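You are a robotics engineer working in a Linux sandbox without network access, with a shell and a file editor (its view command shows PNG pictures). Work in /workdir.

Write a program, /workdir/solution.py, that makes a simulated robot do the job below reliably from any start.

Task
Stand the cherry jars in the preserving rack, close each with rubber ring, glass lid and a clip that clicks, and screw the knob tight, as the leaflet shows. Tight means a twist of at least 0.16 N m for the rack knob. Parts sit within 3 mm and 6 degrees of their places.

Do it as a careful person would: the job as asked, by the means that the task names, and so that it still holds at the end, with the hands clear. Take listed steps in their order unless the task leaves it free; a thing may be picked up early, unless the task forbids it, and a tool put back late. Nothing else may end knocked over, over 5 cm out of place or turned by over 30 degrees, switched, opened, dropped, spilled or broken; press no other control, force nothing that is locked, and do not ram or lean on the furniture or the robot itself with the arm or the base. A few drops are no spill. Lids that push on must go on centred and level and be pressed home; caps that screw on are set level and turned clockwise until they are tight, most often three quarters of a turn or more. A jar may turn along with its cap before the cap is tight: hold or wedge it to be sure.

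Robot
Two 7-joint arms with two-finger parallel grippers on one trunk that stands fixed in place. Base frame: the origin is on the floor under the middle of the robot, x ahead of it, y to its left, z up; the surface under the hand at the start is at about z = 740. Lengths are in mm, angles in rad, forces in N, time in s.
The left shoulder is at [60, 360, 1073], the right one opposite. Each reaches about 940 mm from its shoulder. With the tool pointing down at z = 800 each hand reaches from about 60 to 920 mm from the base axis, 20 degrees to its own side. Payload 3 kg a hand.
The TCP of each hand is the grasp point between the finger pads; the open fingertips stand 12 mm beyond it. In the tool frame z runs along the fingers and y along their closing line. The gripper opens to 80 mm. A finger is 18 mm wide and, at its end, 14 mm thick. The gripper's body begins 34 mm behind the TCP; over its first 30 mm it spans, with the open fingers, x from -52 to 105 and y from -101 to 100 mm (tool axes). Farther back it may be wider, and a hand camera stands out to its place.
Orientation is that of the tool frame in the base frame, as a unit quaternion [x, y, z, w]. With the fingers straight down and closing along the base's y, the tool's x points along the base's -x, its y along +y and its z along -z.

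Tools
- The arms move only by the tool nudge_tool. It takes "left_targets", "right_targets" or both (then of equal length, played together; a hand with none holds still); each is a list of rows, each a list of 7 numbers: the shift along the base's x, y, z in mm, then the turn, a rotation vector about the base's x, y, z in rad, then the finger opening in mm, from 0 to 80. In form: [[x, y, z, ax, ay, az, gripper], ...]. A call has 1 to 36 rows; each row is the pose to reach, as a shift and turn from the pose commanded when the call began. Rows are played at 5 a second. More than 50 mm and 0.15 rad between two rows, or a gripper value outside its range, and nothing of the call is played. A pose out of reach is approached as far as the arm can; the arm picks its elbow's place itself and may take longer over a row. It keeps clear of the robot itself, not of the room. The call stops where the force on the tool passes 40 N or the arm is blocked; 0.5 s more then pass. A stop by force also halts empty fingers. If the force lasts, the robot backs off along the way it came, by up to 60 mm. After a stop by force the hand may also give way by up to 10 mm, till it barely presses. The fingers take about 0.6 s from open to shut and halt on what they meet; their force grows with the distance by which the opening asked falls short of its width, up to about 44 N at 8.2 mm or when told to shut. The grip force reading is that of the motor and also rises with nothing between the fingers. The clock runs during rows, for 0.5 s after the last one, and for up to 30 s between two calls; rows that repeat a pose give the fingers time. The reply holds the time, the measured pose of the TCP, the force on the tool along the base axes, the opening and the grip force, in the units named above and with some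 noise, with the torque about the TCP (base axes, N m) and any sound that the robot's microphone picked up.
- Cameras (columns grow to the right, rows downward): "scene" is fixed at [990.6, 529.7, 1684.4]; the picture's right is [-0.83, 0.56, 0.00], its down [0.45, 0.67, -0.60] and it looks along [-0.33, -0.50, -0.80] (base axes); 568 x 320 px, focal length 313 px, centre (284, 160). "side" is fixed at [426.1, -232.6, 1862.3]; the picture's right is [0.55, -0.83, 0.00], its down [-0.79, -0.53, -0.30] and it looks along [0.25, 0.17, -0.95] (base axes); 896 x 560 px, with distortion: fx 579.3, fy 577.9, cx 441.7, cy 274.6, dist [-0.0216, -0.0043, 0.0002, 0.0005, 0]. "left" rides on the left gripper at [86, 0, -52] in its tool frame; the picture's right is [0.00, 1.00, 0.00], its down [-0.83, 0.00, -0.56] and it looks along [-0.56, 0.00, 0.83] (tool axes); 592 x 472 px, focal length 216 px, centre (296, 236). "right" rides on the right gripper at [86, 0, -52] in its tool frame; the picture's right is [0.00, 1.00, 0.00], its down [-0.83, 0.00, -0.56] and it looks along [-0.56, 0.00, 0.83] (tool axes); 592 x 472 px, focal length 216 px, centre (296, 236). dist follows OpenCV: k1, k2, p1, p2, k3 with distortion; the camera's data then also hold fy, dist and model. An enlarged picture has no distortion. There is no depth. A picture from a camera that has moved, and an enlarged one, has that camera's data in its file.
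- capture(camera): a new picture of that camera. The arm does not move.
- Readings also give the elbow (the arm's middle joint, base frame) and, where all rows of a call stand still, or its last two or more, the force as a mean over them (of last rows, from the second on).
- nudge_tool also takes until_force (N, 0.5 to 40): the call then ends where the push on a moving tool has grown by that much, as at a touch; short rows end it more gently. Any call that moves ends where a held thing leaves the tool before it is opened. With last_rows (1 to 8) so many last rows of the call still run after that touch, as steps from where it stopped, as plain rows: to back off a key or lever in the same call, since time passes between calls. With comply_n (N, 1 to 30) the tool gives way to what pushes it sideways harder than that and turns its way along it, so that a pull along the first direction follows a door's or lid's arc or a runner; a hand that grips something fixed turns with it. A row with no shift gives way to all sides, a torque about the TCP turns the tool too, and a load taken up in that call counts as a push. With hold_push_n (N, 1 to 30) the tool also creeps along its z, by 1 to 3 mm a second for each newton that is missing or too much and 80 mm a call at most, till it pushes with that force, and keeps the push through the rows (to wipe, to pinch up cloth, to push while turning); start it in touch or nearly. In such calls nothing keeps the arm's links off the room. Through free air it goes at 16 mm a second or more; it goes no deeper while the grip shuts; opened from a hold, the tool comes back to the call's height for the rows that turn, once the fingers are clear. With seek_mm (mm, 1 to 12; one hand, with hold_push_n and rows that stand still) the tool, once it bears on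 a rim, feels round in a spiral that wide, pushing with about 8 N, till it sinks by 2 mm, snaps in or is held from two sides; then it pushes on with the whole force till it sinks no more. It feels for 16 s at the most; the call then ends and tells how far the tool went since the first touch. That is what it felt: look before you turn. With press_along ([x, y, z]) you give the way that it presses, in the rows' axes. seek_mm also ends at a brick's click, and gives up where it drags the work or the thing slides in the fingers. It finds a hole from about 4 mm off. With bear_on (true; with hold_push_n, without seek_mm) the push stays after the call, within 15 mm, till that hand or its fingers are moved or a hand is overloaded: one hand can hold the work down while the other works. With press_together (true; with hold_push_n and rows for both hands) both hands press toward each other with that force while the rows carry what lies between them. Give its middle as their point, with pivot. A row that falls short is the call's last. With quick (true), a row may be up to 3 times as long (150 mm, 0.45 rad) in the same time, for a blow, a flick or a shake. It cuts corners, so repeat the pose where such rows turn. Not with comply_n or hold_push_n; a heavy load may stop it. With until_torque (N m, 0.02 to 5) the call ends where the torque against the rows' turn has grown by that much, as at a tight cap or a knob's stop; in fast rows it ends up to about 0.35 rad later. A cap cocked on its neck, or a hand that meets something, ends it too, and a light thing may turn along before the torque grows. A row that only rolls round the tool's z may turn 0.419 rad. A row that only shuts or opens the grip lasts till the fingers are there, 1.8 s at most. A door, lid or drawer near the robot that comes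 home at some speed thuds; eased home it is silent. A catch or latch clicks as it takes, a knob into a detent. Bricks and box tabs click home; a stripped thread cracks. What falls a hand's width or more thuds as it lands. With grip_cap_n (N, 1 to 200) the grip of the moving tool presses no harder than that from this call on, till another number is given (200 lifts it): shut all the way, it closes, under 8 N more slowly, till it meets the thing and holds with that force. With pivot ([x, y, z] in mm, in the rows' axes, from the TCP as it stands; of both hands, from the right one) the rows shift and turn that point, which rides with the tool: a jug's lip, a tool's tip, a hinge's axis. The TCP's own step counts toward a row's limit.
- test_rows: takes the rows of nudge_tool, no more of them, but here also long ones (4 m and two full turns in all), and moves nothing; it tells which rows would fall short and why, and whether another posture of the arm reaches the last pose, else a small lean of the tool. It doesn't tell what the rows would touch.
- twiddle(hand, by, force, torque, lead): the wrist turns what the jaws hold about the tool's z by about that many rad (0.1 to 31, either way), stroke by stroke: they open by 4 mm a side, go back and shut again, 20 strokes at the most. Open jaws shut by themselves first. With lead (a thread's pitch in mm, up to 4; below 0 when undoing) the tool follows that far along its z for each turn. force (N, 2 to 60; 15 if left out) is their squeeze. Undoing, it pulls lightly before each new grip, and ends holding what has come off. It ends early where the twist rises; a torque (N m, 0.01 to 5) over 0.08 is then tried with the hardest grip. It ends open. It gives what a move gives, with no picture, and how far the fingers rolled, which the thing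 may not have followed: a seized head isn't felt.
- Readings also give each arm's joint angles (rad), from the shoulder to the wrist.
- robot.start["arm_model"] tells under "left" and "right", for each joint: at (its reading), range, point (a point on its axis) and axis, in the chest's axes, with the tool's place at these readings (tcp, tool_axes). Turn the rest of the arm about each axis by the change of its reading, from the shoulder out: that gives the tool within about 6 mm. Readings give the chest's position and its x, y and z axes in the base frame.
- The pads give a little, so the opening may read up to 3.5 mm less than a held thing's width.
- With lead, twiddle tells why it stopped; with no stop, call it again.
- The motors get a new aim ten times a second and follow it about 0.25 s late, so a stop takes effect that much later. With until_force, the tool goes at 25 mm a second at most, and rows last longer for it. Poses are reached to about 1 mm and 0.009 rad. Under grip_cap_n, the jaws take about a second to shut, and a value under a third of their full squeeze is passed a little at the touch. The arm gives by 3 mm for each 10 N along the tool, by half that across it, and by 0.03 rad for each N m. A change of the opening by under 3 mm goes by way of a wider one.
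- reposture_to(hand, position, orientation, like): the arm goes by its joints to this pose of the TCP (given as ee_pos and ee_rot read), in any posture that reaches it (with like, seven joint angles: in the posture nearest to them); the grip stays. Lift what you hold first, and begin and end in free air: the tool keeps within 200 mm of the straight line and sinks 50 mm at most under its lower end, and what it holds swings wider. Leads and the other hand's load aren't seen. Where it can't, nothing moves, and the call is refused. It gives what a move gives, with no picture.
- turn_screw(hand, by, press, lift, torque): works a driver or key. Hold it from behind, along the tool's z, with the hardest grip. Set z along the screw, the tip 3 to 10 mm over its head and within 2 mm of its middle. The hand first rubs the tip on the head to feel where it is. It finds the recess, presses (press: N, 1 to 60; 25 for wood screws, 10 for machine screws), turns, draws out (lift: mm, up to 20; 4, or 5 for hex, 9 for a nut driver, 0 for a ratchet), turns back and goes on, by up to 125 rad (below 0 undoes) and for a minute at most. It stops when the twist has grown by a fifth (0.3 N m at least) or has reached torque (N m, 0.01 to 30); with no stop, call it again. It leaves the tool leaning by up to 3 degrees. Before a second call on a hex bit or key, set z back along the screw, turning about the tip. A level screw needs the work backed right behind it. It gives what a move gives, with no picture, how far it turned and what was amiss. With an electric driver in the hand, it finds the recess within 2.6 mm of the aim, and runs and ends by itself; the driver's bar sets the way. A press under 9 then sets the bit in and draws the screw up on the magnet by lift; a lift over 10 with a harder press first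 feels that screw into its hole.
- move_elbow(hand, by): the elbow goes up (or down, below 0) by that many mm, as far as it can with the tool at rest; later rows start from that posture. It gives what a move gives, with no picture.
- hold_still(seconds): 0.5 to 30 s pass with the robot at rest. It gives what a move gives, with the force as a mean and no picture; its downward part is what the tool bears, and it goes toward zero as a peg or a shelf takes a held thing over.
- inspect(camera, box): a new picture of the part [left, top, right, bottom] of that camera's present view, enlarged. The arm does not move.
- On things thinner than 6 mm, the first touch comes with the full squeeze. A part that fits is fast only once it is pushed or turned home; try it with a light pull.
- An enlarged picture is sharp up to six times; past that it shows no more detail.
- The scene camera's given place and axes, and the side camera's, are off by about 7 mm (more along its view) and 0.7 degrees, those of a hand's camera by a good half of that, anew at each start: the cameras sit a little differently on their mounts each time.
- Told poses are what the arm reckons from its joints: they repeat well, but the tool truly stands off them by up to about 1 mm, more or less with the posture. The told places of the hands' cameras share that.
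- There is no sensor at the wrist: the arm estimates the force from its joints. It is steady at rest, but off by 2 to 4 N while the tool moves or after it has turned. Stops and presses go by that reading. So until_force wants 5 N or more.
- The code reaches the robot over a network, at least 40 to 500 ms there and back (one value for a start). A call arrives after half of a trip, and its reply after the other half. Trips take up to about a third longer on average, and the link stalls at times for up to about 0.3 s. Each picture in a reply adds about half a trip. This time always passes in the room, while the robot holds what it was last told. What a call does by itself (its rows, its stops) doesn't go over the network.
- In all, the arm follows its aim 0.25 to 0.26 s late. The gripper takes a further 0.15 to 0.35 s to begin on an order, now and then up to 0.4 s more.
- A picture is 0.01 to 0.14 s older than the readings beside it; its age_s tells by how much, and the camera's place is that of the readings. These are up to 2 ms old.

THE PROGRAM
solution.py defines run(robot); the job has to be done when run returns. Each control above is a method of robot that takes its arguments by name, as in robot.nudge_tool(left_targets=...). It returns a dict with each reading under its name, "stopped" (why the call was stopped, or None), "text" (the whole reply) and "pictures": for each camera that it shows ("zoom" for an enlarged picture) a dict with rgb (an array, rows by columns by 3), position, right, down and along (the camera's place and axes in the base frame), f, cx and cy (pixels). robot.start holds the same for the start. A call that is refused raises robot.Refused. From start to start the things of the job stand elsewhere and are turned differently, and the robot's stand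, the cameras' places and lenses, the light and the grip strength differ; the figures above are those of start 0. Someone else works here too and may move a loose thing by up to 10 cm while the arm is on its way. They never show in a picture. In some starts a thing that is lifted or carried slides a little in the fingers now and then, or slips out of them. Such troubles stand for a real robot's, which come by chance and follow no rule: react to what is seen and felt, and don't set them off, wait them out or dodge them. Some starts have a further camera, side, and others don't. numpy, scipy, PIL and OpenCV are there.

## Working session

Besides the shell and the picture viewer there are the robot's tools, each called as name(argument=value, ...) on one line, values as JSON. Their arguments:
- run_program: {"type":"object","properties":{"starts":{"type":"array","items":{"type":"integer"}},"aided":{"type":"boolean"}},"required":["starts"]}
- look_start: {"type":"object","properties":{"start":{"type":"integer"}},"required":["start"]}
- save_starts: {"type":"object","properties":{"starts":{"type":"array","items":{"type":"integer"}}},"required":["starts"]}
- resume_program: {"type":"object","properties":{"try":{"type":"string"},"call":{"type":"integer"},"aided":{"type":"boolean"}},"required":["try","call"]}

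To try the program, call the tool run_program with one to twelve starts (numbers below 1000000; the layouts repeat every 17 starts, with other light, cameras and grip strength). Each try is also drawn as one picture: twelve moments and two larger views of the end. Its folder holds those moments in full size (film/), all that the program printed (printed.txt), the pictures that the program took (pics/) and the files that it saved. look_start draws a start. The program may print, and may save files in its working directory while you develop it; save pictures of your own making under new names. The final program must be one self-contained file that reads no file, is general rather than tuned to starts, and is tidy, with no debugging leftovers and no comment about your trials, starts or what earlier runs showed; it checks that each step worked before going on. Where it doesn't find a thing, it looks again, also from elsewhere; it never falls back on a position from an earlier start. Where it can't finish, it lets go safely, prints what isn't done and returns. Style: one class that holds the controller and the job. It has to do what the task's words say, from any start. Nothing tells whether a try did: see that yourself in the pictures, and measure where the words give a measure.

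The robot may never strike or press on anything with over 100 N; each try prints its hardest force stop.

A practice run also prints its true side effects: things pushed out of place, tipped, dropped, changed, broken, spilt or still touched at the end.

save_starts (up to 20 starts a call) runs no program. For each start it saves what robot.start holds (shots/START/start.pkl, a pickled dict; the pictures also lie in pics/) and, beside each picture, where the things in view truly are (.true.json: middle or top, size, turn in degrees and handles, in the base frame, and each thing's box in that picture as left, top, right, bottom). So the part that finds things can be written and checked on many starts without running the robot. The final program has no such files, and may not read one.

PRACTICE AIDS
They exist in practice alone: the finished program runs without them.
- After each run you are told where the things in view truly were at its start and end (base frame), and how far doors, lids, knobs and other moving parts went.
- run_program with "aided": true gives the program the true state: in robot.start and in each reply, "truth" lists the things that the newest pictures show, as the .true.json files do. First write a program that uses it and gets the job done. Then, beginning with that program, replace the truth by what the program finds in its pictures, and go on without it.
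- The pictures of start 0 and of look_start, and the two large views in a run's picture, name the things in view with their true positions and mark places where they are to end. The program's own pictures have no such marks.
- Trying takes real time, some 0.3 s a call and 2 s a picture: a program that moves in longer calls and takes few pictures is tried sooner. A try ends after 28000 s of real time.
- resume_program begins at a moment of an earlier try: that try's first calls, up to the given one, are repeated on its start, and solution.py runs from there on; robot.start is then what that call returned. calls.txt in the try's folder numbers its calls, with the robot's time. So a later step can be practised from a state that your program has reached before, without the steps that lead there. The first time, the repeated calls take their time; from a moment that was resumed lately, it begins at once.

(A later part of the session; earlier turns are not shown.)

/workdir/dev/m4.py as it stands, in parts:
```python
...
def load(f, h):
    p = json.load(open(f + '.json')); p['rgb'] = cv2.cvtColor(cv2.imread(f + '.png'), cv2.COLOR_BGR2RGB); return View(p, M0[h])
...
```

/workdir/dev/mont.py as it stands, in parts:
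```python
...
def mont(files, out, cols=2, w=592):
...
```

View /workdir/runs/010_start3/film.png

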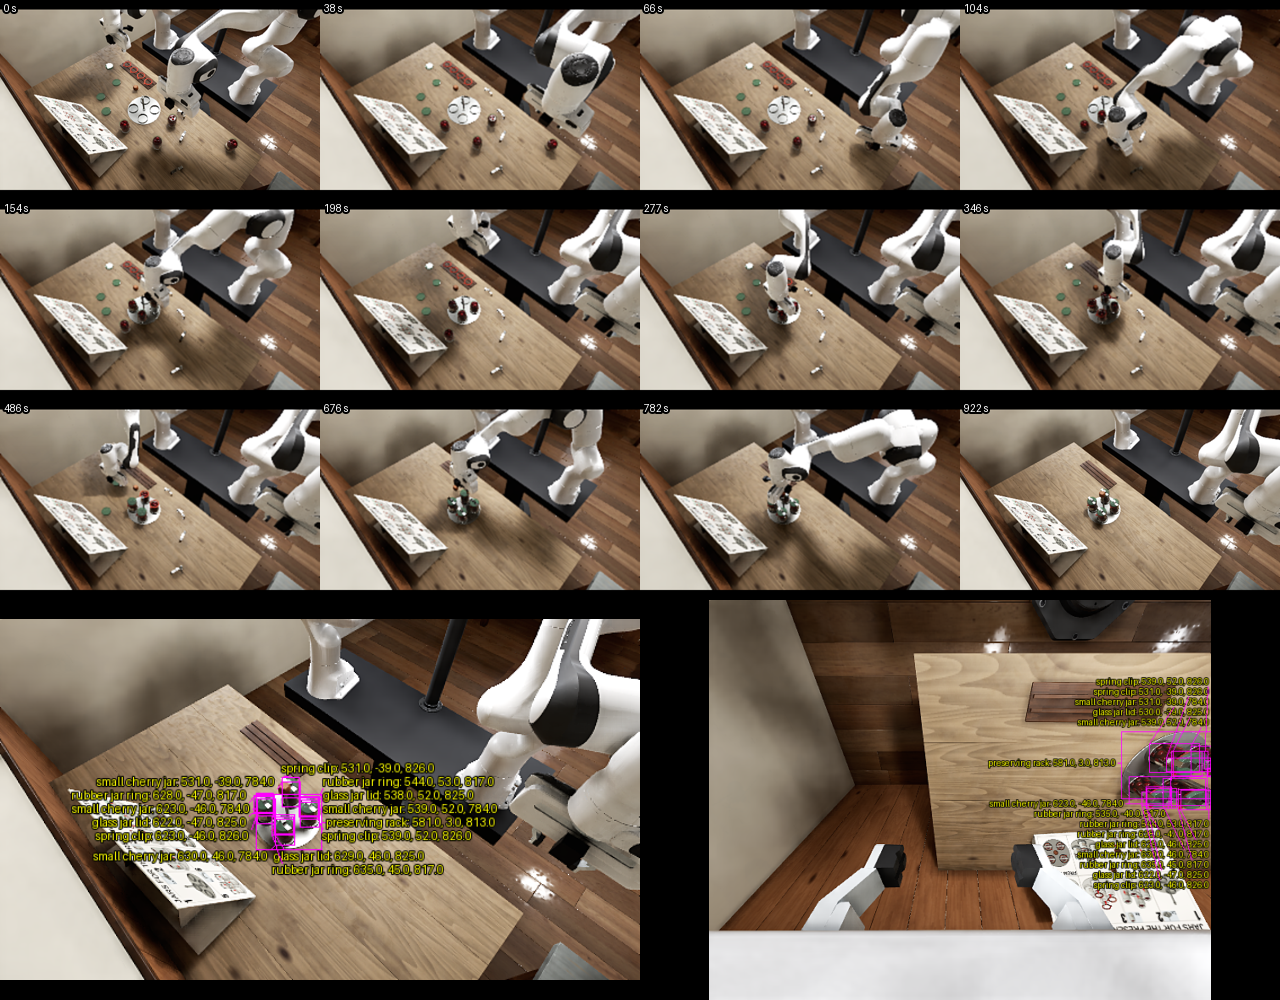

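```bash
cd /workdir/runs/010_start3; ls; grep -v '^    [0-9]' log.txt | cut -c1-170 | head -230
```

```text
calls.txt
film
film.png
log.txt
pics
printed.txt
rec.pkl
solution.py
calibrate
  fit calibrate finger_outline [8, 10] q0.72 [-3.1 -2.   5.8] y-0.0 t0.0 d [-3.08 -2.04  5.81] [ 0. -0. -0.]
  fit calibrate finger_outline [8, 10] q0.74 [-3.1 -2.   5.8] y-0.1 t0.1 d [ 0.01 -0.   -0.  ] [ 0.06 -0.01 -0.05]
calibrate
  fit calibrate finger_outline [14, 16] q0.78 [-1.5 -0.8  9. ] y-0.0 t0.0 d [-1.49 -0.84  9.04] [ 0. -0. -0.]
  fit calibrate finger_outline [14, 16] q0.79 [-1.5 -0.8  9. ] y0.0 t0.1 d [-0.01  0.    0.01] [ 0.09 -0.    0.02]
free_hand
survey 0
  fit survey rack_outline [22, 29] q0.42 [579.5   1.8 740. ] y-46.2 t0.0 d [ 0.72  1.59 -0.  ] [-0.    0.   -9.18]
  fit survey rack_outline [22, 29] q0.64 [579.5   1.8 740. ] y-4.7 t0.0 d [ 1.07  1.31 -0.  ] [ 0.    0.   17.32]
  fit survey rack_outline [22, 29] q0.66 [579.3   2.5 740. ] y-3.1 t0.0 d [ 1.1  1.6 -0. ] [-0.    0.    3.91]
  fit survey rack_outline [22, 29] q0.66 [579.3   2.5 740. ] y-2.9 t0.0 d [ 1.5   1.29 -0.  ] [ -0.     0.   -10.87]
  fit survey rack_outline [22, 29] q0.55 [579.3   2.7 740. ] y2.1 t0.0 d [ 1.83  1.03 -0.  ] [ -0.     0.   -20.88]
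  fit survey rack_outline [22, 29] q0.42 [579.4   1.9 740. ] y41.9 t0.0 d [ 1.66 -0.14 -0.  ] [0.   0.   3.86]
  table [682.   2. 740.] y-0.0 t0.0 leaflet [816. -84. 740.] y4.0 t0.0 rack [579.3   2.5 740. ] y-2.9 t0.0
   jar [407. 502. 740.] y-0.0 t0.0 [677. 220. 740.] y-0.0 t0.0 [527. 184. 740.] y-0.0 t0.0 [740.  25. 740.] y-0.0 t0.0
   ring [ 416. -362.  756.] y-0.0 t0.0 [ 416. -284.  756.] y-0.0 t0.0 [ 419. -209.  756.] y-0.0 t0.0 [ 419. -134.  756.] y-0.0 t0.0
   lid [ 572. -287.  740.] y-0.0 t0.0 [ 518. -446.  740.] y-0.0 t0.0 [ 713. -260.  740.] y-0.0 t0.0 [ 752. -146.  740.] y-0.0 t0.0
   clip [548. 286. 740.] y20.0 t0.0 [446. 184. 740.] y80.0 t0.0 [701. 382. 740.] y160.0 t0.0 [386.  19. 740.] y90.0 t0.0
   knob [ 518. -146.  740.] y-0.0 t0.0
pick left jar [407. 502. 740.] y-0.0 t0.0 [407. 502. 798.] y20.0 t0.0
  fit pick jar_outline [32] q0.53 [410.7 501.1 739.6] y-0.0 t0.0 d [ 3.72 -0.94 -0.4 ] [-0.  0. -0.]
  colour jar 0.6
put_on jar 0
measure_load
  fit measure_load jar_outline [41] q0.48 [627.5  46.3 807.1] y87.1 t0.3 d [-0.01  0.24 -0.32] [ 0.21 -0.03  0.06]
  fit measure_load jar_outline [41] q0.38 [632.7  46.1 799.1] y87.1 t5.4 d [ 0.02 -4.96 -8.29] [ 5.55 -0.04  0.06]
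find_seat jar 0
  fit find_seat rack_outline [42] q0.60 [580.7   3.3 739.1] y-3.4 t0.0 d [ 1.37  0.89 -0.88] [-0.   -0.   -0.54]
check_seated jar 0
  fit check_seated jar_outline [48] q0.53 [630.   46.2 743.8] y87.1 t0.0 d [-0.17 -0.72 -0.24] [ 0. -0. -0.]
pick left jar [677. 220. 740.] y-0.0 t0.0 [677. 220. 798.] y-10.0 t0.0
  fit pick jar_outline [52] q0.54 [678.4 221.3 739.7] y0.0 t0.0 d [ 1.42  1.26 -0.31] [-0.  0.  0.]
  colour jar 0.52
put_on jar 3
measure_load
  fit measure_load jar_outline [61] q0.49 [625.  -43.4 807.3] y-3.6 t0.4 d [-0.34  0.74 -0.29] [0.24 0.01 0.04]
  fit measure_load jar_outline [61] q0.49 [625.  -43.4 807.3] y-3.6 t0.4 d [-0.34  0.76 -0.3 ] [0.28 0.01 0.03]
find_seat jar 3
  fit find_seat rack_outline [62] q0.55 [582.4   4.2 739.1] y-3.2 t0.0 d [ 1.65  0.99 -0.94] [-0.    0.    0.23]
check_seated jar 3
  fit check_seated jar_outline [68] q0.50 [626.1 -44.  743.6] y-3.8 t0.0 d [ 0.28  0.22 -0.4 ] [ 0. -0.  0.]
pick left jar [527. 184. 740.] y-0.0 t0.0 [527. 184. 798.] y-20.0 t0.0
  fit pick jar_outline [72] q0.53 [527.6 186.1 739.7] y-0.0 t0.0 d [ 0.57  2.09 -0.26] [ 0.  0. -0.]
  colour jar 0.49
put_on jar 1
measure_load
  fit measure_load jar_outline [81] q0.48 [539.3  52.4 806.6] y87.0 t0.3 d [-0.29  0.08 -0.27] [0.22 0.24 0.11]
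  fit measure_load jar_outline [81] q0.48 [539.3  52.4 806.5] y87.0 t0.3 d [-0.29  0.07 -0.31] [0.25 0.24 0.1 ]
find_seat jar 1
  fit find_seat rack_outline [82] q0.60 [581.4   3.2 739.5] y-3.7 t0.0 d [-0.94 -1.01 -0.46] [ 0.   -0.   -0.49]
check_seated jar 1
  fit check_seated jar_outline [88] q0.52 [538.3  51.9 743.7] y86.9 t0.0 d [-0.18  0.23 -0.28] [ 0. -0. -0.]
pick left jar [740.  25. 740.] y-0.0 t0.0 [740.  25. 798.] y-30.0 t0.0
  fit pick jar_outline [92] q0.28 [752.1  36.6 740.5] y0.0 t0.0 d [12.12 11.55  0.51] [-0. -0.  0.]
SETBACK 92 the jar is not where it was seen
free_hand
survey 1
  fit survey rack_outline [106, 99] q0.46 [579.1   1.7 740. ] y-45.3 t0.0 d [ 0.34  1.27 -0.  ] [-0.    0.   -4.63]
  fit survey rack_outline [106, 99] q0.50 [581.3  -0.9 740. ] y-10.3 t0.0 d [ 3.79 -0.32 -0.  ] [ 0.    0.   15.43]
  fit survey rack_outline [106, 99] q0.64 [580.1   2.1 740. ] y-4.6 t0.0 d [ 1.89  1.43 -0.  ] [0.   0.   6.06]
  fit survey rack_outline [106, 99] q0.64 [580.    2.1 740. ] y-4.4 t0.0 d [ 2.11  0.93 -0.  ] [ 0.    0.   -8.73]
  fit survey rack_outline [106, 99] q0.50 [578.6   2.6 740. ] y3.3 t0.0 d [ 1.12  1.34 -0.  ] [  0.     0.   -16.01]
  fit survey rack_outline [106, 99] q0.46 [579.   2. 740.] y43.5 t0.0 d [ 1.4   0.26 -0.  ] [0.   0.   9.14]
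  table [682.   2. 740.] y-0.0 t0.0 leaflet [816. -84. 740.] y4.0 t0.0 rack [580.1   2.1 740. ] y-4.6 t0.0
   jar [755.  82. 740.] y-0.0 t0.0
   ring [ 416. -359.  756.] y-0.0 t0.0 [ 416. -284.  756.] y-0.0 t0.0 [ 419. -209.  756.] y-0.0 t0.0 [ 419. -134.  756.] y-0.0 t0.0
   lid [ 572. -287.  740.] y-0.0 t0.0 [ 515. -446.  740.] y-0.0 t0.0 [ 713. -260.  740.] y-0.0 t0.0 [ 752. -146.  740.] y-0.0 t0.0
   clip [446. 184. 740.] y80.0 t0.0 [548. 286. 740.] y20.0 t0.0 [701. 382. 740.] y160.0 t0.0 [386.  19. 740.] y90.0 t0.0
   knob [ 518. -146.  740.] y-0.0 t0.0
pick left jar [755.  82. 740.] y-0.0 t0.0 [755.  82. 798.] y-20.0 t0.0
  fit pick jar_outline [110] q0.52 [757.5  84.7 739.7] y-0.0 t0.0 d [ 2.54  2.68 -0.34] [ 0.  0. -0.]
  colour jar 0.4
put_on jar 2
measure_load
  fit measure_load jar_outline [119] q0.48 [530.4 -40.4 806.2] y85.5 t0.3 d [ 0.03  0.2  -0.31] [ 0.15 -0.01  0.04]
  fit measure_load jar_outline [119] q0.48 [530.4 -40.4 806.2] y85.5 t0.4 d [ 0.03  0.19 -0.34] [ 0.18 -0.01  0.04]
find_seat jar 2
  fit find_seat rack_outline [120] q0.59 [581.2   3.8 739.4] y-2.7 t0.0 d [ 0.96  1.81 -0.62] [-0.   -0.    1.92]
check_seated jar 2
  fit check_seated jar_outline [126] q0.53 [533.  -39.9 743.6] y85.5 t0.0 d [ 0.04  0.11 -0.41] [ 0.  0. -0.]
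pick right ring [ 416. -359.  756.] y-0.0 t0.0 [ 416. -359.  767.] y-0.8 t0.0
  fit pick ring_outline [131] q0.58 [ 416.6 -359.8  755.7] y-0.0 t0.0 d [ 0.64 -0.83 -0.29] [ 0.  0. -0.]
  colour ring 0.95
put_on ring 0
measure_load
  fit measure_load ring_outline [140] q0.70 [630.4  47.6 875.8] y87.5 t0.6 d [ 0.15 -0.68  0.16] [ 0.23 -0.12  0.02]
  fit measure_load ring_outline [140] q0.70 [630.2  47.7 875.9] y87.5 t0.7 d [ 0.17 -0.5   0.31] [ 0.39 -0.11  0.03]
find_seat ring 0
  fit find_seat jar_outline [141] q0.51 [629.9  45.2 742.4] y-2.7 t0.0 d [ 0.71 -2.28 -1.56] [-0.  0.  0.]
check_seated ring 0
  fit check_seated ring_outline [147] q0.57 [630.4  46.2 815.1] y87.0 t0.0 d [ 1.   -0.39 -0.88] [ 0. -0.  0.]
pick right ring [ 416. -284.  756.] y-0.0 t0.0 [ 416. -284.  767.] y-0.8 t0.0
  fit pick ring_outline [151] q0.57 [ 417.  -284.8  755.7] y0.0 t0.0 d [ 1.04 -0.84 -0.29] [0. 0. 0.]
  colour ring 0.98
put_on ring 3
measure_load
  fit measure_load ring_outline [160] q0.69 [625.  -46.5 874.9] y87.1 t0.5 d [-0.11  0.05 -0.17] [ 0.33  0.14 -0.01]
  fit measure_load ring_outline [160] q0.69 [624.9 -46.5 875. ] y87.1 t0.6 d [-0.12  0.17 -0.07] [ 0.46  0.13 -0.  ]
find_seat ring 3
  fit find_seat jar_outline [161] q0.53 [624.4 -45.5 742.6] y-2.7 t0.0 d [-1.27  1.04 -1.37] [-0.  0.  0.]
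check_seated ring 3
  fit check_seated ring_outline [167] q0.58 [624.  -45.5 815.3] y87.1 t0.0 d [-0.05  0.35 -0.75] [ 0.  0. -0.]
pick right ring [ 419. -209.  756.] y-0.0 t0.0 [ 419. -209.  767.] y-0.8 t0.0
  fit pick ring_outline [171] q0.57 [ 417.4 -209.8  755.6] y0.0 t0.0 d [-1.57 -0.8  -0.38] [0. 0. 0.]
  colour ring 0.98
put_on ring 1
measure_load
  fit measure_load ring_outline [180] q0.67 [537.4  50.9 874.7] y87.4 t0.2 d [ 0.11 -0.42  0.  ] [ 0.23 -0.08  0.02]
  fit measure_load ring_outline [180] q0.67 [537.5  50.9 874.6] y87.4 t0.2 d [ 0.08 -0.53 -0.08] [ 0.21 -0.12  0.01]
find_seat ring 1
  fit find_seat jar_outline [181] q0.52 [538.2  51.1 742.8] y-2.7 t0.0 d [ 1.27  0.47 -1.19] [-0.  0.  0.]
check_seated ring 1
  fit check_seated ring_outline [187] q0.55 [538.4  51.6 815.2] y87.4 t0.0 d [ 0.54 -0.19 -0.81] [0. 0. 0.]
pick right ring [ 419. -134.  756.] y-0.0 t0.0 [ 419. -134.  767.] y-0.8 t0.0
  fit pick ring_outline [191] q0.58 [ 418.  -134.8  755.6] y0.0 t0.0 d [-1.01 -0.8  -0.35] [-0.  0.  0.]
  colour ring 0.98
put_on ring 2
measure_load
  fit measure_load ring_outline [200] q0.68 [534.3 -41.1 875.2] y87.2 t0.4 d [ 0.17 -0.56  0.06] [ 0.32 -0.14  0.02]
  fit measure_load ring_outline [200] q0.69 [534.1 -41.  875.3] y87.2 t0.6 d [ 0.18 -0.42  0.18] [ 0.47 -0.13  0.01]
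find_seat ring 2
  fit find_seat jar_outline [201] q0.52 [532.9 -40.8 742.8] y-2.7 t0.0 d [-0.94 -0.07 -1.18] [-0.  0. -0.]
check_seated ring 2
  fit check_seated ring_outline [207] q0.56 [532.3 -40.4 815.3] y87.1 t0.0 d [ 0.35  0.57 -0.72] [ 0. -0. -0.]
pick right lid [ 515. -446.  740.] y-0.0 t0.0 [ 515. -446.  754.] y-10.0 t0.0
  fit pick lid_outline [211] q0.73 [ 518.6 -445.1  738.6] y0.0 t0.0 d [ 3.56  0.93 -1.44] [-0.  0.  0.]
  colour lid 0.99
put_on lid 0
measure_load
  fit measure_load lid_outline [220] q0.79 [628.7  47.1 874.5] y87.3 t0.6 d [-0.    0.28 -0.89] [0.77 0.06 0.02]
  fit measure_load lid_outline [220] q0.80 [628.8  47.1 874.5] y87.3 t0.7 d [-0.    0.25 -0.93] [0.86 0.06 0.03]
find_seat lid 0
  fit find_seat ring_outline [221] q0.49 [629.4  46.2 816.9] y-2.7 t0.0 d [ 0.38 -0.53  0.88] [-0.  0. -0.]
check_seated lid 0
  fit check_seated lid_outline [227] q0.65 [629.2  46.5 817.3] y87.1 t0.0 d [ 0.38  0.2  -1.72] [0. 0. 0.]
pick right lid [ 713. -260.  740.] y-0.0 t0.0 [ 713. -260.  754.] y10.0 t0.0
  fit pick lid_outline [231] q0.72 [ 716.2 -260.6  738.4] y0.0 t0.0 d [ 3.15 -0.61 -1.6 ] [-0.  0.  0.]
  colour lid 0.99
put_on lid 3
measure_load
  fit measure_load lid_outline [240] q0.76 [624.4 -45.6 873.8] y87.4 t0.7 d [-0.03  0.27 -1.18] [ 0.79  0.03 -0.03]
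  fit measure_load lid_outline [240] q0.80 [624.6 -45.6 873.7] y87.4 t0.7 d [-0.03  0.11 -1.34] [ 0.75  0.02 -0.02]
find_seat lid 3
  fit find_seat ring_outline [241] q0.52 [623.2 -45.4 816.5] y-2.7 t0.0 d [-1.92  0.15  0.47] [-0.  0. -0.]
check_seated lid 3
  fit check_seated lid_outline [247] q0.72 [623.6 -45.5 817.2] y87.4 t0.0 d [-0.03 -0.48 -1.76] [0. 0. 0.]
pick right lid [ 572. -287.  740.] y-0.0 t0.0 [ 572. -287.  754.] y10.0 t0.0
  fit pick lid_outline [251] q0.73 [ 573.4 -285.9  738.8] y0.0 t0.0 d [ 1.35  1.14 -1.18] [-0.  0.  0.]
  colour lid 0.99
put_on lid 1
measure_load
  fit measure_load lid_outline [260] q0.77 [536.3  50.  873.5] y87.4 t0.9 d [-0.   -0.31 -1.01] [0.7  0.03 0.01]
  fit measure_load lid_outline [260] q0.80 [536.5  50.  873.4] y87.4 t0.8 d [-0.   -0.49 -1.19] [ 0.62  0.04 -0.01]
find_seat lid 1
  fit find_seat ring_outline [261] q0.51 [537.7  51.3 816.4] y-2.7 t0.0 d [1.99 0.65 0.42] [ 0.  0. -0.]
check_seated lid 1
  fit check_seated lid_outline [267] q0.84 [537.8  51.5 817.9] y87.4 t0.0 d [ 0.21 -0.12 -1.15] [-0.  0. -0.]
pick right lid [ 752. -146.  740.] y-0.0 t0.0 [ 752. -146.  754.] y20.0 t0.0
  fit pick lid_outline [271] q0.74 [ 753.4 -146.7  738.5] y0.0 t0.0 d [ 1.41 -0.66 -1.53] [-0.  0.  0.]
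  colour lid 0.99
put_on lid 2
measure_load
  fit measure_load lid_outline [280] q0.67 [534.1 -41.1 874. ] y87.1 t1.1 d [-0.08 -0.49 -1.09] [0.95 0.03 0.  ]
  fit measure_load lid_outline [280] q0.76 [534.5 -41.2 873.6] y87.1 t0.9 d [-0.16 -0.88 -1.46] [ 0.77  0.1  -0.02]
find_seat lid 2
  fit find_seat ring_outline [281] q0.53 [531.5 -40.4 816.5] y-2.7 t0.0 d [-1.86  0.04  0.5 ] [-0.  0.  0.]
check_seated lid 2
  fit check_seated lid_outline [287] q0.73 [531.7 -40.7 817.4] y87.5 t0.0 d [-0.28 -0.25 -1.61] [ 0.  0. -0.]
pick left clip [548. 286. 740.] y20.0 t0.0 [548.  286.  784.5] y-70.0 t0.0
  fit pick clip_outline [292] q0.55 [549.7 287.9 739.4] y16.1 t0.0 d [ 2.2   1.17 -0.63] [-0.    0.   -3.86]
  colour clip 0.88
put_on clip 0
measure_load
  fit measure_load clip_outline [301] q0.51 [627.8  47.  880.6] y87.3 t0.1 d [-0.01 -0.3  -0.6 ] [-0.05  0.02  0.18]
  fit measure_load clip_outline [301] q0.54 [630.8  46.2 878.9] y87.2 t1.5 d [-0.63 -3.35 -2.33] [-1.41  0.13  0.11]
find_seat clip 0
  fit find_seat lid_outline [302] q0.73 [628.7  47.4 818.5] y-2.7 t0.0 d [ 1.01  0.39 -0.5 ] [-0.  0.  0.]
check_seated clip 0
  fit check_seated clip_outline [308] q0.55 [629.3  46.8 804.1] y87.2 t0.0 d [-0.57 -0.63 -0.43] [-0.   -0.    0.07]
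pick left clip [701. 382. 740.] y160.0 t0.0 [701.  382.  784.5] y70.0 t0.0
  fit pick clip_outline [312] q0.53 [702.  381.8 739.4] y162.0 t0.0 d [-1.04 -0.21 -0.64] [ 0.   -0.    1.98]
  colour clip 0.78
put_on clip 3
measure_load
  fit measure_load clip_outline [321] q0.44 [626.  -44.4 880.6] y87.2 t0.2 d [-0.19 -1.07 -0.5 ] [-0.13 -0.01  0.06]
  fit measure_load clip_outline [321] q0.47 [631.2 -44.8 876.3] y87.0 t1.6 d [-0.36 -6.2  -4.75] [-1.65  0.04 -0.13]
find_seat clip 3
  fit find_seat lid_outline [322] q0.68 [623.2 -44.6 818.3] y-2.7 t0.0 d [-1.17 -0.28 -0.7 ] [-0.  0. -0.]
check_seated clip 3
  fit check_seated clip_outline [328] q0.53 [623.9 -45.5 804.2] y87.1 t0.0 d [-0.78 -0.8  -0.26] [-0.   -0.   -0.02]
pick left clip [446. 184. 740.] y80.0 t0.0 [446.  184.  784.5] y-10.0 t0.0
  fit pick clip_outline [332] q0.53 [447.2 185.2 739.2] y78.8 t0.0 d [ 1.39 -0.99 -0.77] [-0.    0.   -1.18]
  colour clip 0.91
put_on clip 1
measure_load
  fit measure_load clip_outline [341] q0.55 [536.   52.1 880.4] y87.2 t0.2 d [ 0.05 -0.06 -0.5 ] [-0.03 -0.04  0.12]
  fit measure_load clip_outline [341] q0.43 [528.9  52.5 875.6] y86.7 t0.6 d [ 0.13  7.03 -5.32] [-0.55  0.03 -0.39]
find_seat clip 1
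  fit find_seat lid_outline [342] q0.68 [537.7  52.5 818.4] y-2.7 t0.0 d [ 2.01  1.03 -0.61] [-0.  0. -0.]
check_seated clip 1
  fit check_seated clip_outline [348] q0.54 [538.2  52.3 804. ] y87.4 t0.0 d [-0.17 -0.45 -0.49] [ 0.  -0.   0.1]
pick left clip [386.  19. 740.] y90.0 t0.0 [386.   19.  784.5] y-0.0 t0.0
  fit pick clip_outline [352] q0.55 [385.3  20.2 739.3] y88.2 t0.0 d [ 1.19  0.67 -0.67] [-0.    0.   -1.77]
  colour clip 0.88
put_on clip 2
measure_load
  fit measure_load clip_outline [361] q0.46 [533.5 -39.8 880.5] y86.8 t0.2 d [-0.19 -0.12 -0.34] [-0.09 -0.   -0.29]
  fit measure_load clip_outline [361] q0.41 [527.  -39.6 875.4] y87.3 t1.4 d [-0.32  6.4  -5.39] [-1.35  0.05  0.2 ]
find_seat clip 2
  fit find_seat lid_outline [362] q0.69 [531.2 -39.7 818.1] y-2.7 t0.0 d [-2.19 -0.43 -0.92] [-0.  0. -0.]
check_seated clip 2
  fit check_seated clip_outline [368] q0.53 [531.7 -40.1 803.9] y87.8 t0.0 d [-0.42 -0.53 -0.59] [ 0.   -0.    0.24]
pick left knob [ 518. -146.  740.] y-0.0 t0.0 [ 518. -146.  771.] y-45.0 t0.0
  fit pick knob_outline [372] q0.57 [ 518.7 -145.6  738.8] y-20.4 t0.0 d [ 0.74  0.38 -1.22] [ -0.     0.   -20.45]
  colour knob 0.91
put_on knob 0
measure_load
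  fit measure_load knob_outline [381] q0.49 [578.2   4.5 911.2] y87.1 t0.4 d [ 0.12  0.82 -0.98] [-0.33 -0.02 -0.08]
  fit measure_load knob_outline [381] q0.62 [579.1   4.4 910.4] y87.2 t0.1 d [ 0.12  0.   -1.79] [-0.09 -0.    0.02]
find_seat knob 0
  fit find_seat stud_outline [382] q0.50 [580.8   3.6 739.5] y-2.7 t0.0 d [ 1.58 -0.42 -0.47] [ 0. -0. -0.]
screw_tight
check_seated knob 0
  fit check_seated knob_outline [390] q0.61 [582.7   3.1 873.6] y-44.8 t0.0 d [ 1.65  0.97 -0.89] [-0.   -0.   -0.44]
free_hand
END [4, 4, 4, 4] True calls 392 sim 921.7 real 1698
```

```bash
cd /workdir/runs; ls -la --time-style=full-iso 010_start3 | head -20; ls -la --time-style=full-iso 010_start3/pics | head -12; ls 010_start3/pics | wc -l; ls -ld --time-style=full-iso 00*; head -20 010_start3/calls.txt; nproc; free -g; ps aux --sort=-%cpu | head -5
```

```text
total 15480
drwxr-xr-x  4 agent agent     4096 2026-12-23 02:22:19.974046363 +0000 .
drwxr-xr-x 22 agent agent     4096 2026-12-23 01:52:47.209971591 +0000 ..
-rw-r--r--  1 agent agent     8535 1970-01-01 00:00:00.000000000 +0000 calls.txt
drwxr-xr-x  2 agent agent     4096 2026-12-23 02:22:19.938046362 +0000 film
-rw-r--r--  1 agent agent  1787205 1970-01-01 00:00:00.000000000 +0000 film.png
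-rw-r--r--  1 agent agent    57173 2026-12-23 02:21:05.851881323 +0000 log.txt
drwxr-xr-x  2 agent agent    12288 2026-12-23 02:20:55.994019202 +0000 pics
-rw-r--r--  1 agent agent        0 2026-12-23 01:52:47.755880601 +0000 printed.txt
-rw-r--r--  1 agent agent 13908669 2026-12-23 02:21:05.858043237 +0000 rec.pkl
-rw-r--r--  1 agent agent    52497 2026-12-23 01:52:47.216532266 +0000 solution.py
total 43656
drwxr-xr-x 2 agent agent  12288 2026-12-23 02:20:55.994019202 +0000 .
drwxr-xr-x 4 agent agent   4096 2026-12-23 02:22:19.974046363 +0000 ..
-rw-r--r-- 1 agent agent    195 1970-01-01 00:00:00.000000000 +0000 000_left.json
-rw-r--r-- 1 agent agent 411972 1970-01-01 00:00:00.000000000 +0000 000_left.png
-rw-r--r-- 1 agent agent    195 1970-01-01 00:00:00.000000000 +0000 000_right.json
-rw-r--r-- 1 agent agent 480465 1970-01-01 00:00:00.000000000 +0000 000_right.png
-rw-r--r-- 1 agent agent    196 1970-01-01 00:00:00.000000000 +0000 000_scene.json
-rw-r--r-- 1 agent agent 335009 1970-01-01 00:00:00.000000000 +0000 000_scene.png
-rw-r--r-- 1 agent agent    276 1970-01-01 00:00:00.000000000 +0000 000_side.json
-rw-r--r-- 1 agent agent 828709 1970-01-01 00:00:00.000000000 +0000 000_side.png
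-rw-r--r-- 1 agent agent    194 1970-01-01 00:00:00.000000000 +0000 010_zoom.json
212
drwxr-xr-x 4 agent agent 4096 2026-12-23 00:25:09.761749840 +0000 002_start0
drwxr-xr-x 4 agent agent 4096 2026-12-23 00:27:29.529755736 +0000 003_start0
drwxr-xr-x 4 agent agent 4096 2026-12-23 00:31:52.569766830 +0000 004_start0
drwxr-xr-x 4 agent agent 4096 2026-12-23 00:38:23.625783324 +0000 005_start0
drwxr-xr-x 4 agent agent 4096 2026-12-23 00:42:05.021792662 +0000 006_start0
drwxr-xr-x 4 agent agent 4096 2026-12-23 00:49:49.777812265 +0000 007_start0
drwxr-xr-x 4 agent agent 4096 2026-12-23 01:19:00.813886121 +0000 008_start0
drwxr-xr-x 4 agent agent 4096 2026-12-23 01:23:49.757898308 +0000 009_start1
drwxr-xr-x 4 agent agent 4096 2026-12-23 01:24:30.473900025 +0000 009_start10
drwxr-xr-x 4 agent agent 4096 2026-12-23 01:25:07.961901607 +0000 009_start13
drwxr-xr-x 4 agent agent 4096 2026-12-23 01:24:29.881900000 +0000 009_start14
drwxr-xr-x 4 agent agent 4096 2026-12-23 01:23:45.765898140 +0000 009_start15
drwxr-xr-x 4 agent agent 4096 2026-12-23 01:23:44.391673351 +0000 009_start16
drwxr-xr-x 4 agent agent 4096 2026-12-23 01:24:30.381900021 +0000 009_start2
drwxr-xr-x 4 agent agent 4096 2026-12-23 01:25:03.165901404 +0000 009_start3
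drwxr-xr-x 4 agent agent 4096 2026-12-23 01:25:06.953901564 +0000 009_start5
drwxr-xr-x 4 agent agent 4096 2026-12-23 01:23:49.697898305 +0000 009_start6
drwxr-xr-x 4 agent agent 4096 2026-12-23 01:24:25.785899828 +0000 009_start8
drwxr-xr-x 4 agent agent 4096 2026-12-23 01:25:13.605901845 +0000 009_start9
1 1.5 s nudge_tool
2 4.2 s nudge_tool
3 5.8 s nudge_tool
4 8.3 s nudge_tool
5 9.5 s nudge_tool
6 11.3 s nudge_tool
7 13.2 s nudge_tool
8 13.5 s inspect
9 15.2 s nudge_tool
10 15.4 s inspect
11 18.4 s nudge_tool
12 20.3 s nudge_tool
13 22.3 s nudge_tool
14 22.6 s inspect
15 24.5 s nudge_tool
16 24.7 s inspect
17 26.4 s nudge_tool
18 26.7 s capture
19 29.1 s nudge_tool
20 29.4 s capture
2
               total        used        free      shared  buff/cache   available
Mem:               3           0           3           0           0           3
Swap:              0           0           0
USER       PID %CPU %MEM    VSZ   RSS TTY      STAT START   TIME COMMAND
root         1  0.2  0.3  65584 13492 ?        S<Ll Dec22   0:30 /process_api --firecracker-init --addr 0.0.0.0:2024 --max-ws-buffer-size 32768 --block-local-connections --log-vsock-port 5002 --control-vsock-port 5001 --listen-vsock-port 2024 --tcp-readiness-only --auth-required
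root      2210  0.0  0.0      0     0 ?        I    01:33   0:00 [kworker/0:1-events]
root      2212  0.0  0.0      0     0 ?        I    01:33   0:00 [kworker/1:1-virtio_vsock]
```

```bash
cd /workdir/runs/010_start3; grep '^    [0-9]' log.txt | cut -c1-220 | awk '($1>=29 && $1<=50) || ($1>=128 && $1<=147) || ($1>=222 && $1<=227) || ($1>=289 && $1<=308) || $1>=369'
```

```text
    30 nudge 54.7 l [408.1, 501.8, 916.8] F [-1.3, 1.6, 0.4] w 70.0 0.0  left joints allow a turn about the tool's z of: [4.363, -2.094]
    31 nudge 58.5 l [407.3, 501.3, 847.1] F [0.3, -0.1, -0.9] w 70.0 0.2  left joints allow a turn about the tool's z of: [3.491, -2.094]
    33 nudge 60.5 l [410.1, 500.8, 847.2] F [-0.5, -0.8, -0.8] w 70.0 0.1  left joints allow a turn about the tool's z of: [3.491, -2.094]
    34 nudge 61.7 l [411.6, 501.1, 835.6] F [0.5, -0.5, -1.0] w 70.0 0.0  left joints allow a turn about the tool's z of: [3.491, -2.094]
    35 nudge 64.3 l [410.6, 500.9, 798.2] F [-0.3, 0.6, 1.1] w 70.0 0.1  left joints allow a turn about the tool's z of: [4.363, -2.967]
    36 nudge 66.4 l [410.5, 501.1, 798.2] F [-0.2, 0.7, 1.0] w 51.3 21.0  left joints allow a turn about the tool's z of: [4.363, -2.967]
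    38 nudge 69.0 l [410.2, 500.8, 963.2] F [-0.2, 1.8, -3.5] w 51.3 20.6  left joints allow a turn about the tool's z of: [4.363, -2.094]
    39 nudge 73.0 l [627.2, 46.0, 963.2] F [0.6, 1.9, -2.9] w 51.3 20.7  left joints allow a turn about the tool's z of: [4.538, -1.745]
    40 nudge 77.9 l [627.7, 46.5, 865.7] F [-1.2, 0.0, -1.4] w 51.3 20.4  left joints allow a turn about the tool's z of: [4.538, -2.094]
    43 nudge 82.4 l [629.0, 46.5, 828.8] F [0.4, -2.3, -3.3] w 51.3 20.8  left joints allow a turn about the tool's z of: [4.712, -2.094]
    44 nudge 83.7 l [629.0, 46.1, 819.9] F [-0.8, 0.8, -1.9] w 51.3 20.9  left joints allow a turn about the tool's z of: [4.712, -2.094]
    45 nudge 86.6 l [629.9, 46.0, 802.7] F [0.4, -0.3, -0.8] w 51.3 20.9 stopped in row 10 (left hand): the force on the tool changed by as much as was asked; the commanded pose now lies on the row's line, as far along a
    46 nudge 88.2 l [629.9, 45.9, 802.8] F [0.7, -0.5, 1.0] w 61.2 0.2  left joints allow a turn about the tool's z of: [4.712, -2.094]
    47 nudge 89.7 l [630.1, 45.7, 855.3] F [0.2, 2.6, 0.8] w 61.2 0.0  left joints allow a turn about the tool's z of: [4.538, -2.094]
    49 nudge 92.0 l [629.6, 45.6, 917.2] F [0.5, 0.1, -0.6] w 70.2 0.1  left joints allow a turn about the tool's z of: [4.538, -1.745]
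    50 nudge 94.2 l [676.9, 220.8, 916.7] F [0.7, -0.3, 0.7] w 70.2 0.1  left joints allow a turn about the tool's z of: [4.189, -2.618]
    128 nudge 252.4 l [449.7, 559.9, 1149.8] F [-0.2, 0.0, -1.7] w 60.9 0.0  left joints allow a turn about the tool's z of: [4.189, -2.618]
    129 nudge 254.8 r [415.2, -358.5, 917.6] F [-1.2, -1.1, 0.0] w 61.4 0.0  right joints allow a turn about the tool's z of: [2.094, -4.363]
    130 nudge 261.1 r [416.1, -358.9, 785.0] F [0.4, 1.0, -0.8] w 61.4 0.1  right joints allow a turn about the tool's z of: [2.967, -4.538]
    132 nudge 263.0 r [417.0, -359.5, 784.9] F [0.4, 0.3, 0.7] w 61.4 0.1  right joints allow a turn about the tool's z of: [2.967, -4.538]
    133 nudge 264.1 r [417.1, -360.0, 774.2] F [0.2, 0.8, -1.3] w 61.4 0.1  right joints allow a turn about the tool's z of: [2.967, -4.538]
    134 nudge 265.5 r [417.2, -360.1, 767.1] F [-0.1, -0.5, 0.5] w 61.4 0.0  right joints allow a turn about the tool's z of: [2.967, -4.538]
    135 nudge 267.6 r [417.2, -360.1, 767.2] F [-0.7, -0.8, 1.1] w 55.2 12.4  right joints allow a turn about the tool's z of: [2.967, -4.538]
    137 nudge 270.1 r [416.3, -360.1, 916.8] F [-1.2, 0.1, -0.1] w 55.2 12.4  right joints allow a turn about the tool's z of: [2.094, -4.363]
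    138 nudge 273.9 r [629.3, 47.5, 916.8] F [-0.4, 0.6, 1.2] w 55.2 12.6  right joints allow a turn about the tool's z of: [1.745, -4.712]
    139 nudge 276.1 r [630.1, 47.3, 887.1] F [1.0, 0.3, -1.7] w 55.2 12.7  right joints allow a turn about the tool's z of: [1.745, -4.712]
    142 nudge 280.3 r [629.6, 45.0, 850.0] F [-0.9, -0.4, 0.8] w 55.2 12.4  right joints allow a turn about the tool's z of: [1.745, -4.712]
    143 nudge 281.6 r [629.7, 45.3, 841.1] F [-0.8, 0.3, -0.2] w 55.2 12.6  right joints allow a turn about the tool's z of: [1.745, -4.712]
    144 nudge 284.0 r [630.8, 46.3, 827.4] F [2.2, 0.4, 4.9] w 55.2 13.1  right joints allow a turn about the tool's z of: [1.745, -4.712]
    145 nudge 286.5 r [630.8, 46.2, 827.2] F [1.4, 0.6, 0.7] w 66.2 0.0  right joints allow a turn about the tool's z of: [1.745, -4.712]
    146 nudge 287.9 r [629.9, 45.5, 846.3] F [0.5, 1.1, 0.5] w 61.4 0.0  right joints allow a turn about the tool's z of: [1.745, -4.712]
    222 nudge 426.1 r [630.1, 45.9, 853.4] F [1.2, -0.2, -1.6] w 55.2 21.2  right joints allow a turn about the tool's z of: [1.745, -4.712]
    223 nudge 427.4 r [630.2, 45.9, 844.6] F [-1.2, 0.4, -1.8] w 55.2 20.9  right joints allow a turn about the tool's z of: [1.745, -4.712]
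    224 nudge 429.6 r [630.0, 46.6, 832.6] F [-0.8, 1.1, 2.5] w 55.2 21.6  right joints allow a turn about the tool's z of: [1.745, -4.712]
    225 nudge 431.2 r [629.3, 46.6, 831.1] F [0.9, 0.5, 0.7] w 65.3 0.0  right joints allow a turn about the tool's z of: [1.745, -4.712]
    226 nudge 432.5 r [629.0, 46.8, 858.9] F [2.2, 0.4, -0.7] w 65.3 0.0  right joints allow a turn about the tool's z of: [1.745, -4.712]
    289 nudge 544.6 r [449.9, -559.9, 1149.8] F [-0.3, 0.1, 0.4] w 64.7 0.1  right joints allow a turn about the tool's z of: [2.443, -4.189]
    290 nudge 547.7 l [547.6, 285.4, 916.7] F [-1.8, -2.5, -1.7] w 27.9 0.2  left joints allow a turn about the tool's z of: [2.443, -3.142]
    291 nudge 553.0 l [548.4, 286.4, 809.1] F [3.6, -0.4, 0.0] w 27.9 0.1  left joints allow a turn about the tool's z of: [3.316, -3.84]
    293 nudge 554.9 l [549.3, 288.0, 809.2] F [2.2, -0.1, 0.1] w 27.9 0.0  left joints allow a turn about the tool's z of: [3.316, -4.014]
    294 nudge 556.0 l [549.7, 288.1, 797.5] F [1.7, -0.2, -1.0] w 27.9 0.0  left joints allow a turn about the tool's z of: [3.316, -4.014]
    295 nudge 557.6 l [549.8, 287.3, 784.7] F [0.2, 0.0, 1.2] w 27.9 0.2  left joints allow a turn about the tool's z of: [3.316, -4.014]
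    296 nudge 559.1 l [549.9, 287.5, 784.8] F [0.2, -0.3, 1.8] w 15.0 20.5  left joints allow a turn about the tool's z of: [3.316, -4.014]
    298 nudge 561.7 l [549.6, 287.9, 949.9] F [-0.1, -1.1, -0.9] w 15.0 21.1  left joints allow a turn about the tool's z of: [2.443, -3.142]
    299 nudge 564.9 l [628.1, 46.9, 949.7] F [-1.1, 2.7, -0.2] w 15.0 21.2  left joints allow a turn about the tool's z of: [4.538, -2.094]
    300 nudge 566.8 l [628.0, 46.7, 925.7] F [1.1, 0.2, 1.2] w 15.0 20.8  left joints allow a turn about the tool's z of: [4.538, -2.094]
    303 nudge 570.5 l [628.8, 47.6, 890.7] F [-0.1, -0.4, -0.3] w 15.0 20.7  left joints allow a turn about the tool's z of: [4.538, -2.094]
    304 nudge 571.9 l [629.2, 47.5, 882.0] F [-0.2, -0.1, 0.1] w 15.0 21.0  left joints allow a turn about the tool's z of: [4.538, -2.094]
    305 nudge 575.7 l [629.1, 47.2, 849.6] F [-0.6, 0.7, 5.3] w 15.0 21.3  left joints allow a turn about the tool's z of: [4.538, -2.094] heard: snap
    306 nudge 577.6 l [629.1, 47.2, 849.6] F [0.2, 0.7, -0.9] w 27.9 0.1  left joints allow a turn about the tool's z of: [4.538, -2.094]
    307 nudge 579.0 l [628.6, 47.5, 875.5] F [0.1, -0.3, 0.4] w 27.9 0.0  left joints allow a turn about the tool's z of: [4.538, -2.094]
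    369 nudge 686.3 l [530.2, -39.7, 916.8] F [0.0, -1.4, -1.1] w 51.9 0.1  left joints allow a turn about the tool's z of: [4.887, -1.92]
    370 nudge 688.5 l [517.8, -146.3, 916.7] F [0.1, -2.8, -0.8] w 51.9 0.0  left joints allow a turn about the tool's z of: [4.189, -2.443]
    371 nudge 693.8 l [518.6, -146.3, 808.7] F [0.6, 1.5, 0.3] w 51.9 0.2  left joints allow a turn about the tool's z of: [4.189, -2.443]
    373 nudge 697.6 l [518.5, -145.9, 809.1] F [-1.5, 3.3, 0.5] w 51.9 0.0  left joints allow a turn about the tool's z of: [5.411, -1.222]
    374 nudge 698.8 l [518.6, -145.3, 797.8] F [-1.3, 3.5, 2.0] w 51.9 0.1  left joints allow a turn about the tool's z of: [5.411, -1.222]
    375 nudge 701.0 l [519.0, -145.2, 771.0] F [1.1, 0.3, -1.0] w 51.9 0.0  left joints allow a turn about the tool's z of: [5.411, -1.222]
    376 nudge 702.6 l [519.0, -145.2, 771.0] F [1.2, 0.2, -0.9] w 33.2 20.9  left joints allow a turn about the tool's z of: [5.411, -1.222]
    378 nudge 705.2 l [519.4, -145.7, 935.8] F [0.2, -0.4, -3.2] w 33.2 20.9  left joints allow a turn about the tool's z of: [5.411, -1.222]
    379 nudge 707.2 l [579.2, 4.5, 957.9] F [1.4, -0.7, -2.6] w 33.2 21.2  left joints allow a turn about the tool's z of: [4.363, -2.094]
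    380 nudge 708.7 l [579.5, 4.3, 943.2] F [-1.0, -0.1, -0.1] w 33.2 20.9  left joints allow a turn about the tool's z of: [4.363, -2.094]
    383 nudge 711.7 l [581.5, 3.9, 931.8] F [0.6, 0.0, -1.5] w 33.2 20.9  left joints allow a turn about the tool's z of: [4.363, -2.094]
    384 nudge 713.1 l [581.0, 3.5, 923.4] F [0.0, 0.7, 1.3] w 33.2 20.7  left joints allow a turn about the tool's z of: [4.363, -2.094]
    385 nudge 715.0 l [581.7, 3.4, 914.0] F [0.5, -0.1, 0.3] w 33.2 21.2 stopped in row 6 (left hand): the force on the tool changed by as much as was asked; the commanded pose now lies on the row's line, as far along as
    386 twidd 782.0 l [580.6, 3.8, 909.8] F [0.8, -2.5, -1.1] w 51.5 0.1  fingers rolled: 20.071 strokes: 7
    387 twidd 849.0 l [580.8, 3.1, 907.4] F [0.8, -2.3, -1.8] w 51.5 0.0  fingers rolled: 15.708 strokes: 6
    388 twidd 913.1 l [580.8, 3.3, 908.7] F [1.0, -4.3, 0.0] w 51.5 0.0 the twist at the wrist rose to the torque asked for fingers rolled: 8.325 strokes: 6
    389 nudge 914.7 l [580.4, 3.3, 951.0] F [1.8, -2.6, -1.2] w 51.5 0.0  left joints allow a turn about the tool's z of: [2.443, -3.84]
    391 nudge 916.9 l [581.2, 3.3, 991.2] F [0.3, -2.5, -1.2] w 51.5 0.0  left joints allow a turn about the tool's z of: [2.443, -3.84]
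    392 nudge 921.7 l [449.6, 561.0, 1149.9] F [-0.7, -1.7, 0.9] w 51.5 0.1  left joints allow a turn about the tool's z of: [3.316, -3.491]
```

```bash
cd /workdir; ls shots/2 shots/2/pics; python3 - <<'E'
import json,glob
for s in range(17):
    f=sorted(glob.glob(f'shots/{s}/pics/*scene*.true.json'))[0]
    T=json.load(open(f)); T=T if isinstance(T,list) else T.get('things',T)
    r=[t for t in T if 'rack' in t['name']][0]
    print(s,r['centre'],r['yaw'],'rings',[t['centre'][:2] for t in T if 'ring' in t['name'] and 'rubber' in t['name']])
E
cat dev/mont.py; python3 - <<'E'
import sys; sys.path.insert(0,'/workdir/dev')
from mont import mont
import glob
mont([glob.glob(f'/workdir/shots/{s}/pics/*scene.png')[0] for s in (1,2,13,11)],'/workdir/dev/m.png',2,800)
E
```

```text
shots/2:
pics
start.pkl

shots/2/pics:
000_left.json
000_left.png
000_left.true.json
000_right.json
000_right.png
000_right.true.json
000_scene.json
000_scene.png
000_scene.true.json
000_side.json
000_side.png
000_side.true.json
0 [697.0, 10.0, 813.0] -91.0 rings [[554.0, -222.0], [550.0, -296.0], [545.0, -371.0], [541.0, -447.0]]
1 [804.0, -71.0, 813.0] -67.0 rings [[565.0, -188.0], [563.0, -261.0], [562.0, -337.0], [560.0, -413.0]]
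2 [449.0, -79.0, 813.0] 77.0 rings [[435.0, -299.0], [437.0, -373.0], [440.0, -448.0], [443.0, -525.0]]
3 [581.0, 3.0, 813.0] -93.0 rings [[424.0, -135.0], [423.0, -209.0], [423.0, -284.0], [422.0, -360.0]]
4 [594.0, -78.0, 813.0] -95.0 rings [[508.0, -284.0], [508.0, -358.0], [508.0, -433.0], [508.0, -509.0]]
5 [523.0, 4.0, 813.0] -83.0 rings [[383.0, -174.0], [377.0, -247.0], [370.0, -322.0], [363.0, -398.0]]
6 [695.0, -104.0, 813.0] -90.0 rings [[498.0, -231.0], [486.0, -303.0], [473.0, -377.0], [460.0, -453.0]]
7 [607.0, -101.0, 813.0] -91.0 rings [[517.0, -283.0], [521.0, -357.0], [526.0, -432.0], [531.0, -508.0]]
8 [554.0, -172.0, 813.0] -88.0 rings [[458.0, -351.0], [453.0, -424.0], [447.0, -499.0], [441.0, -576.0]]
9 [681.0, -92.0, 813.0] -91.0 rings [[568.0, -278.0], [572.0, -351.0], [577.0, -426.0], [582.0, -503.0]]
10 [618.0, -150.0, 813.0] -90.0 rings [[474.0, -334.0], [488.0, -406.0], [502.0, -480.0], [516.0, -556.0]]
11 [658.0, -8.0, 813.0] 12.0 rings [[453.0, -228.0], [459.0, -302.0], [465.0, -377.0], [471.0, -453.0]]
12 [621.0, 39.0, 813.0] -89.0 rings [[472.0, -173.0], [476.0, -246.0], [480.0, -322.0], [484.0, -398.0]]
13 [673.0, -14.0, 813.0] -92.0 rings [[547.0, -203.0], [539.0, -276.0], [532.0, -351.0], [524.0, -427.0]]
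14 [534.0, 23.0, 813.0] 15.0 rings [[371.0, -232.0], [372.0, -305.0], [374.0, -380.0], [375.0, -457.0]]
15 [495.0, 69.0, 813.0] -82.0 rings [[377.0, -125.0], [379.0, -198.0], [380.0, -273.0], [382.0, -350.0]]
16 [668.0, -50.0, 813.0] -90.0 rings [[557.0, -283.0], [551.0, -356.0], [545.0, -431.0], [538.0, -507.0]]
import sys, cv2, numpy as np
def mont(files, out, cols=2, w=592):
    ims=[]
    for f in files:
        im=cv2.imread(f) if isinstance(f,str) else f
        im=cv2.resize(im,(w,int(round(im.shape[0]*w/im.shape[1]))),interpolation=cv2.INTER_AREA if w<im.shape[1] else cv2.INTER_CUBIC)
        if isinstance(f,str): cv2.putText(im,f.split('/')[-1][:-4],(3,14),0,0.5,(0,255,255),1)
        ims.append(im)
    h=max(i.shape[0] for i in ims)
    rows=(len(ims)+cols-1)//cols
    M=np.zeros((rows*h,cols*w,3),np.uint8)
    for k,im in enumerate(ims): M[k//cols*h:k//cols*h+im.shape[0],k%cols*w:k%cols*w+w]=im
    cv2.imwrite(out,M)
if __name__=='__main__':
    mont(sys.argv[4:],sys.argv[1],int(sys.argv[2]),int(sys.argv[3]))
```

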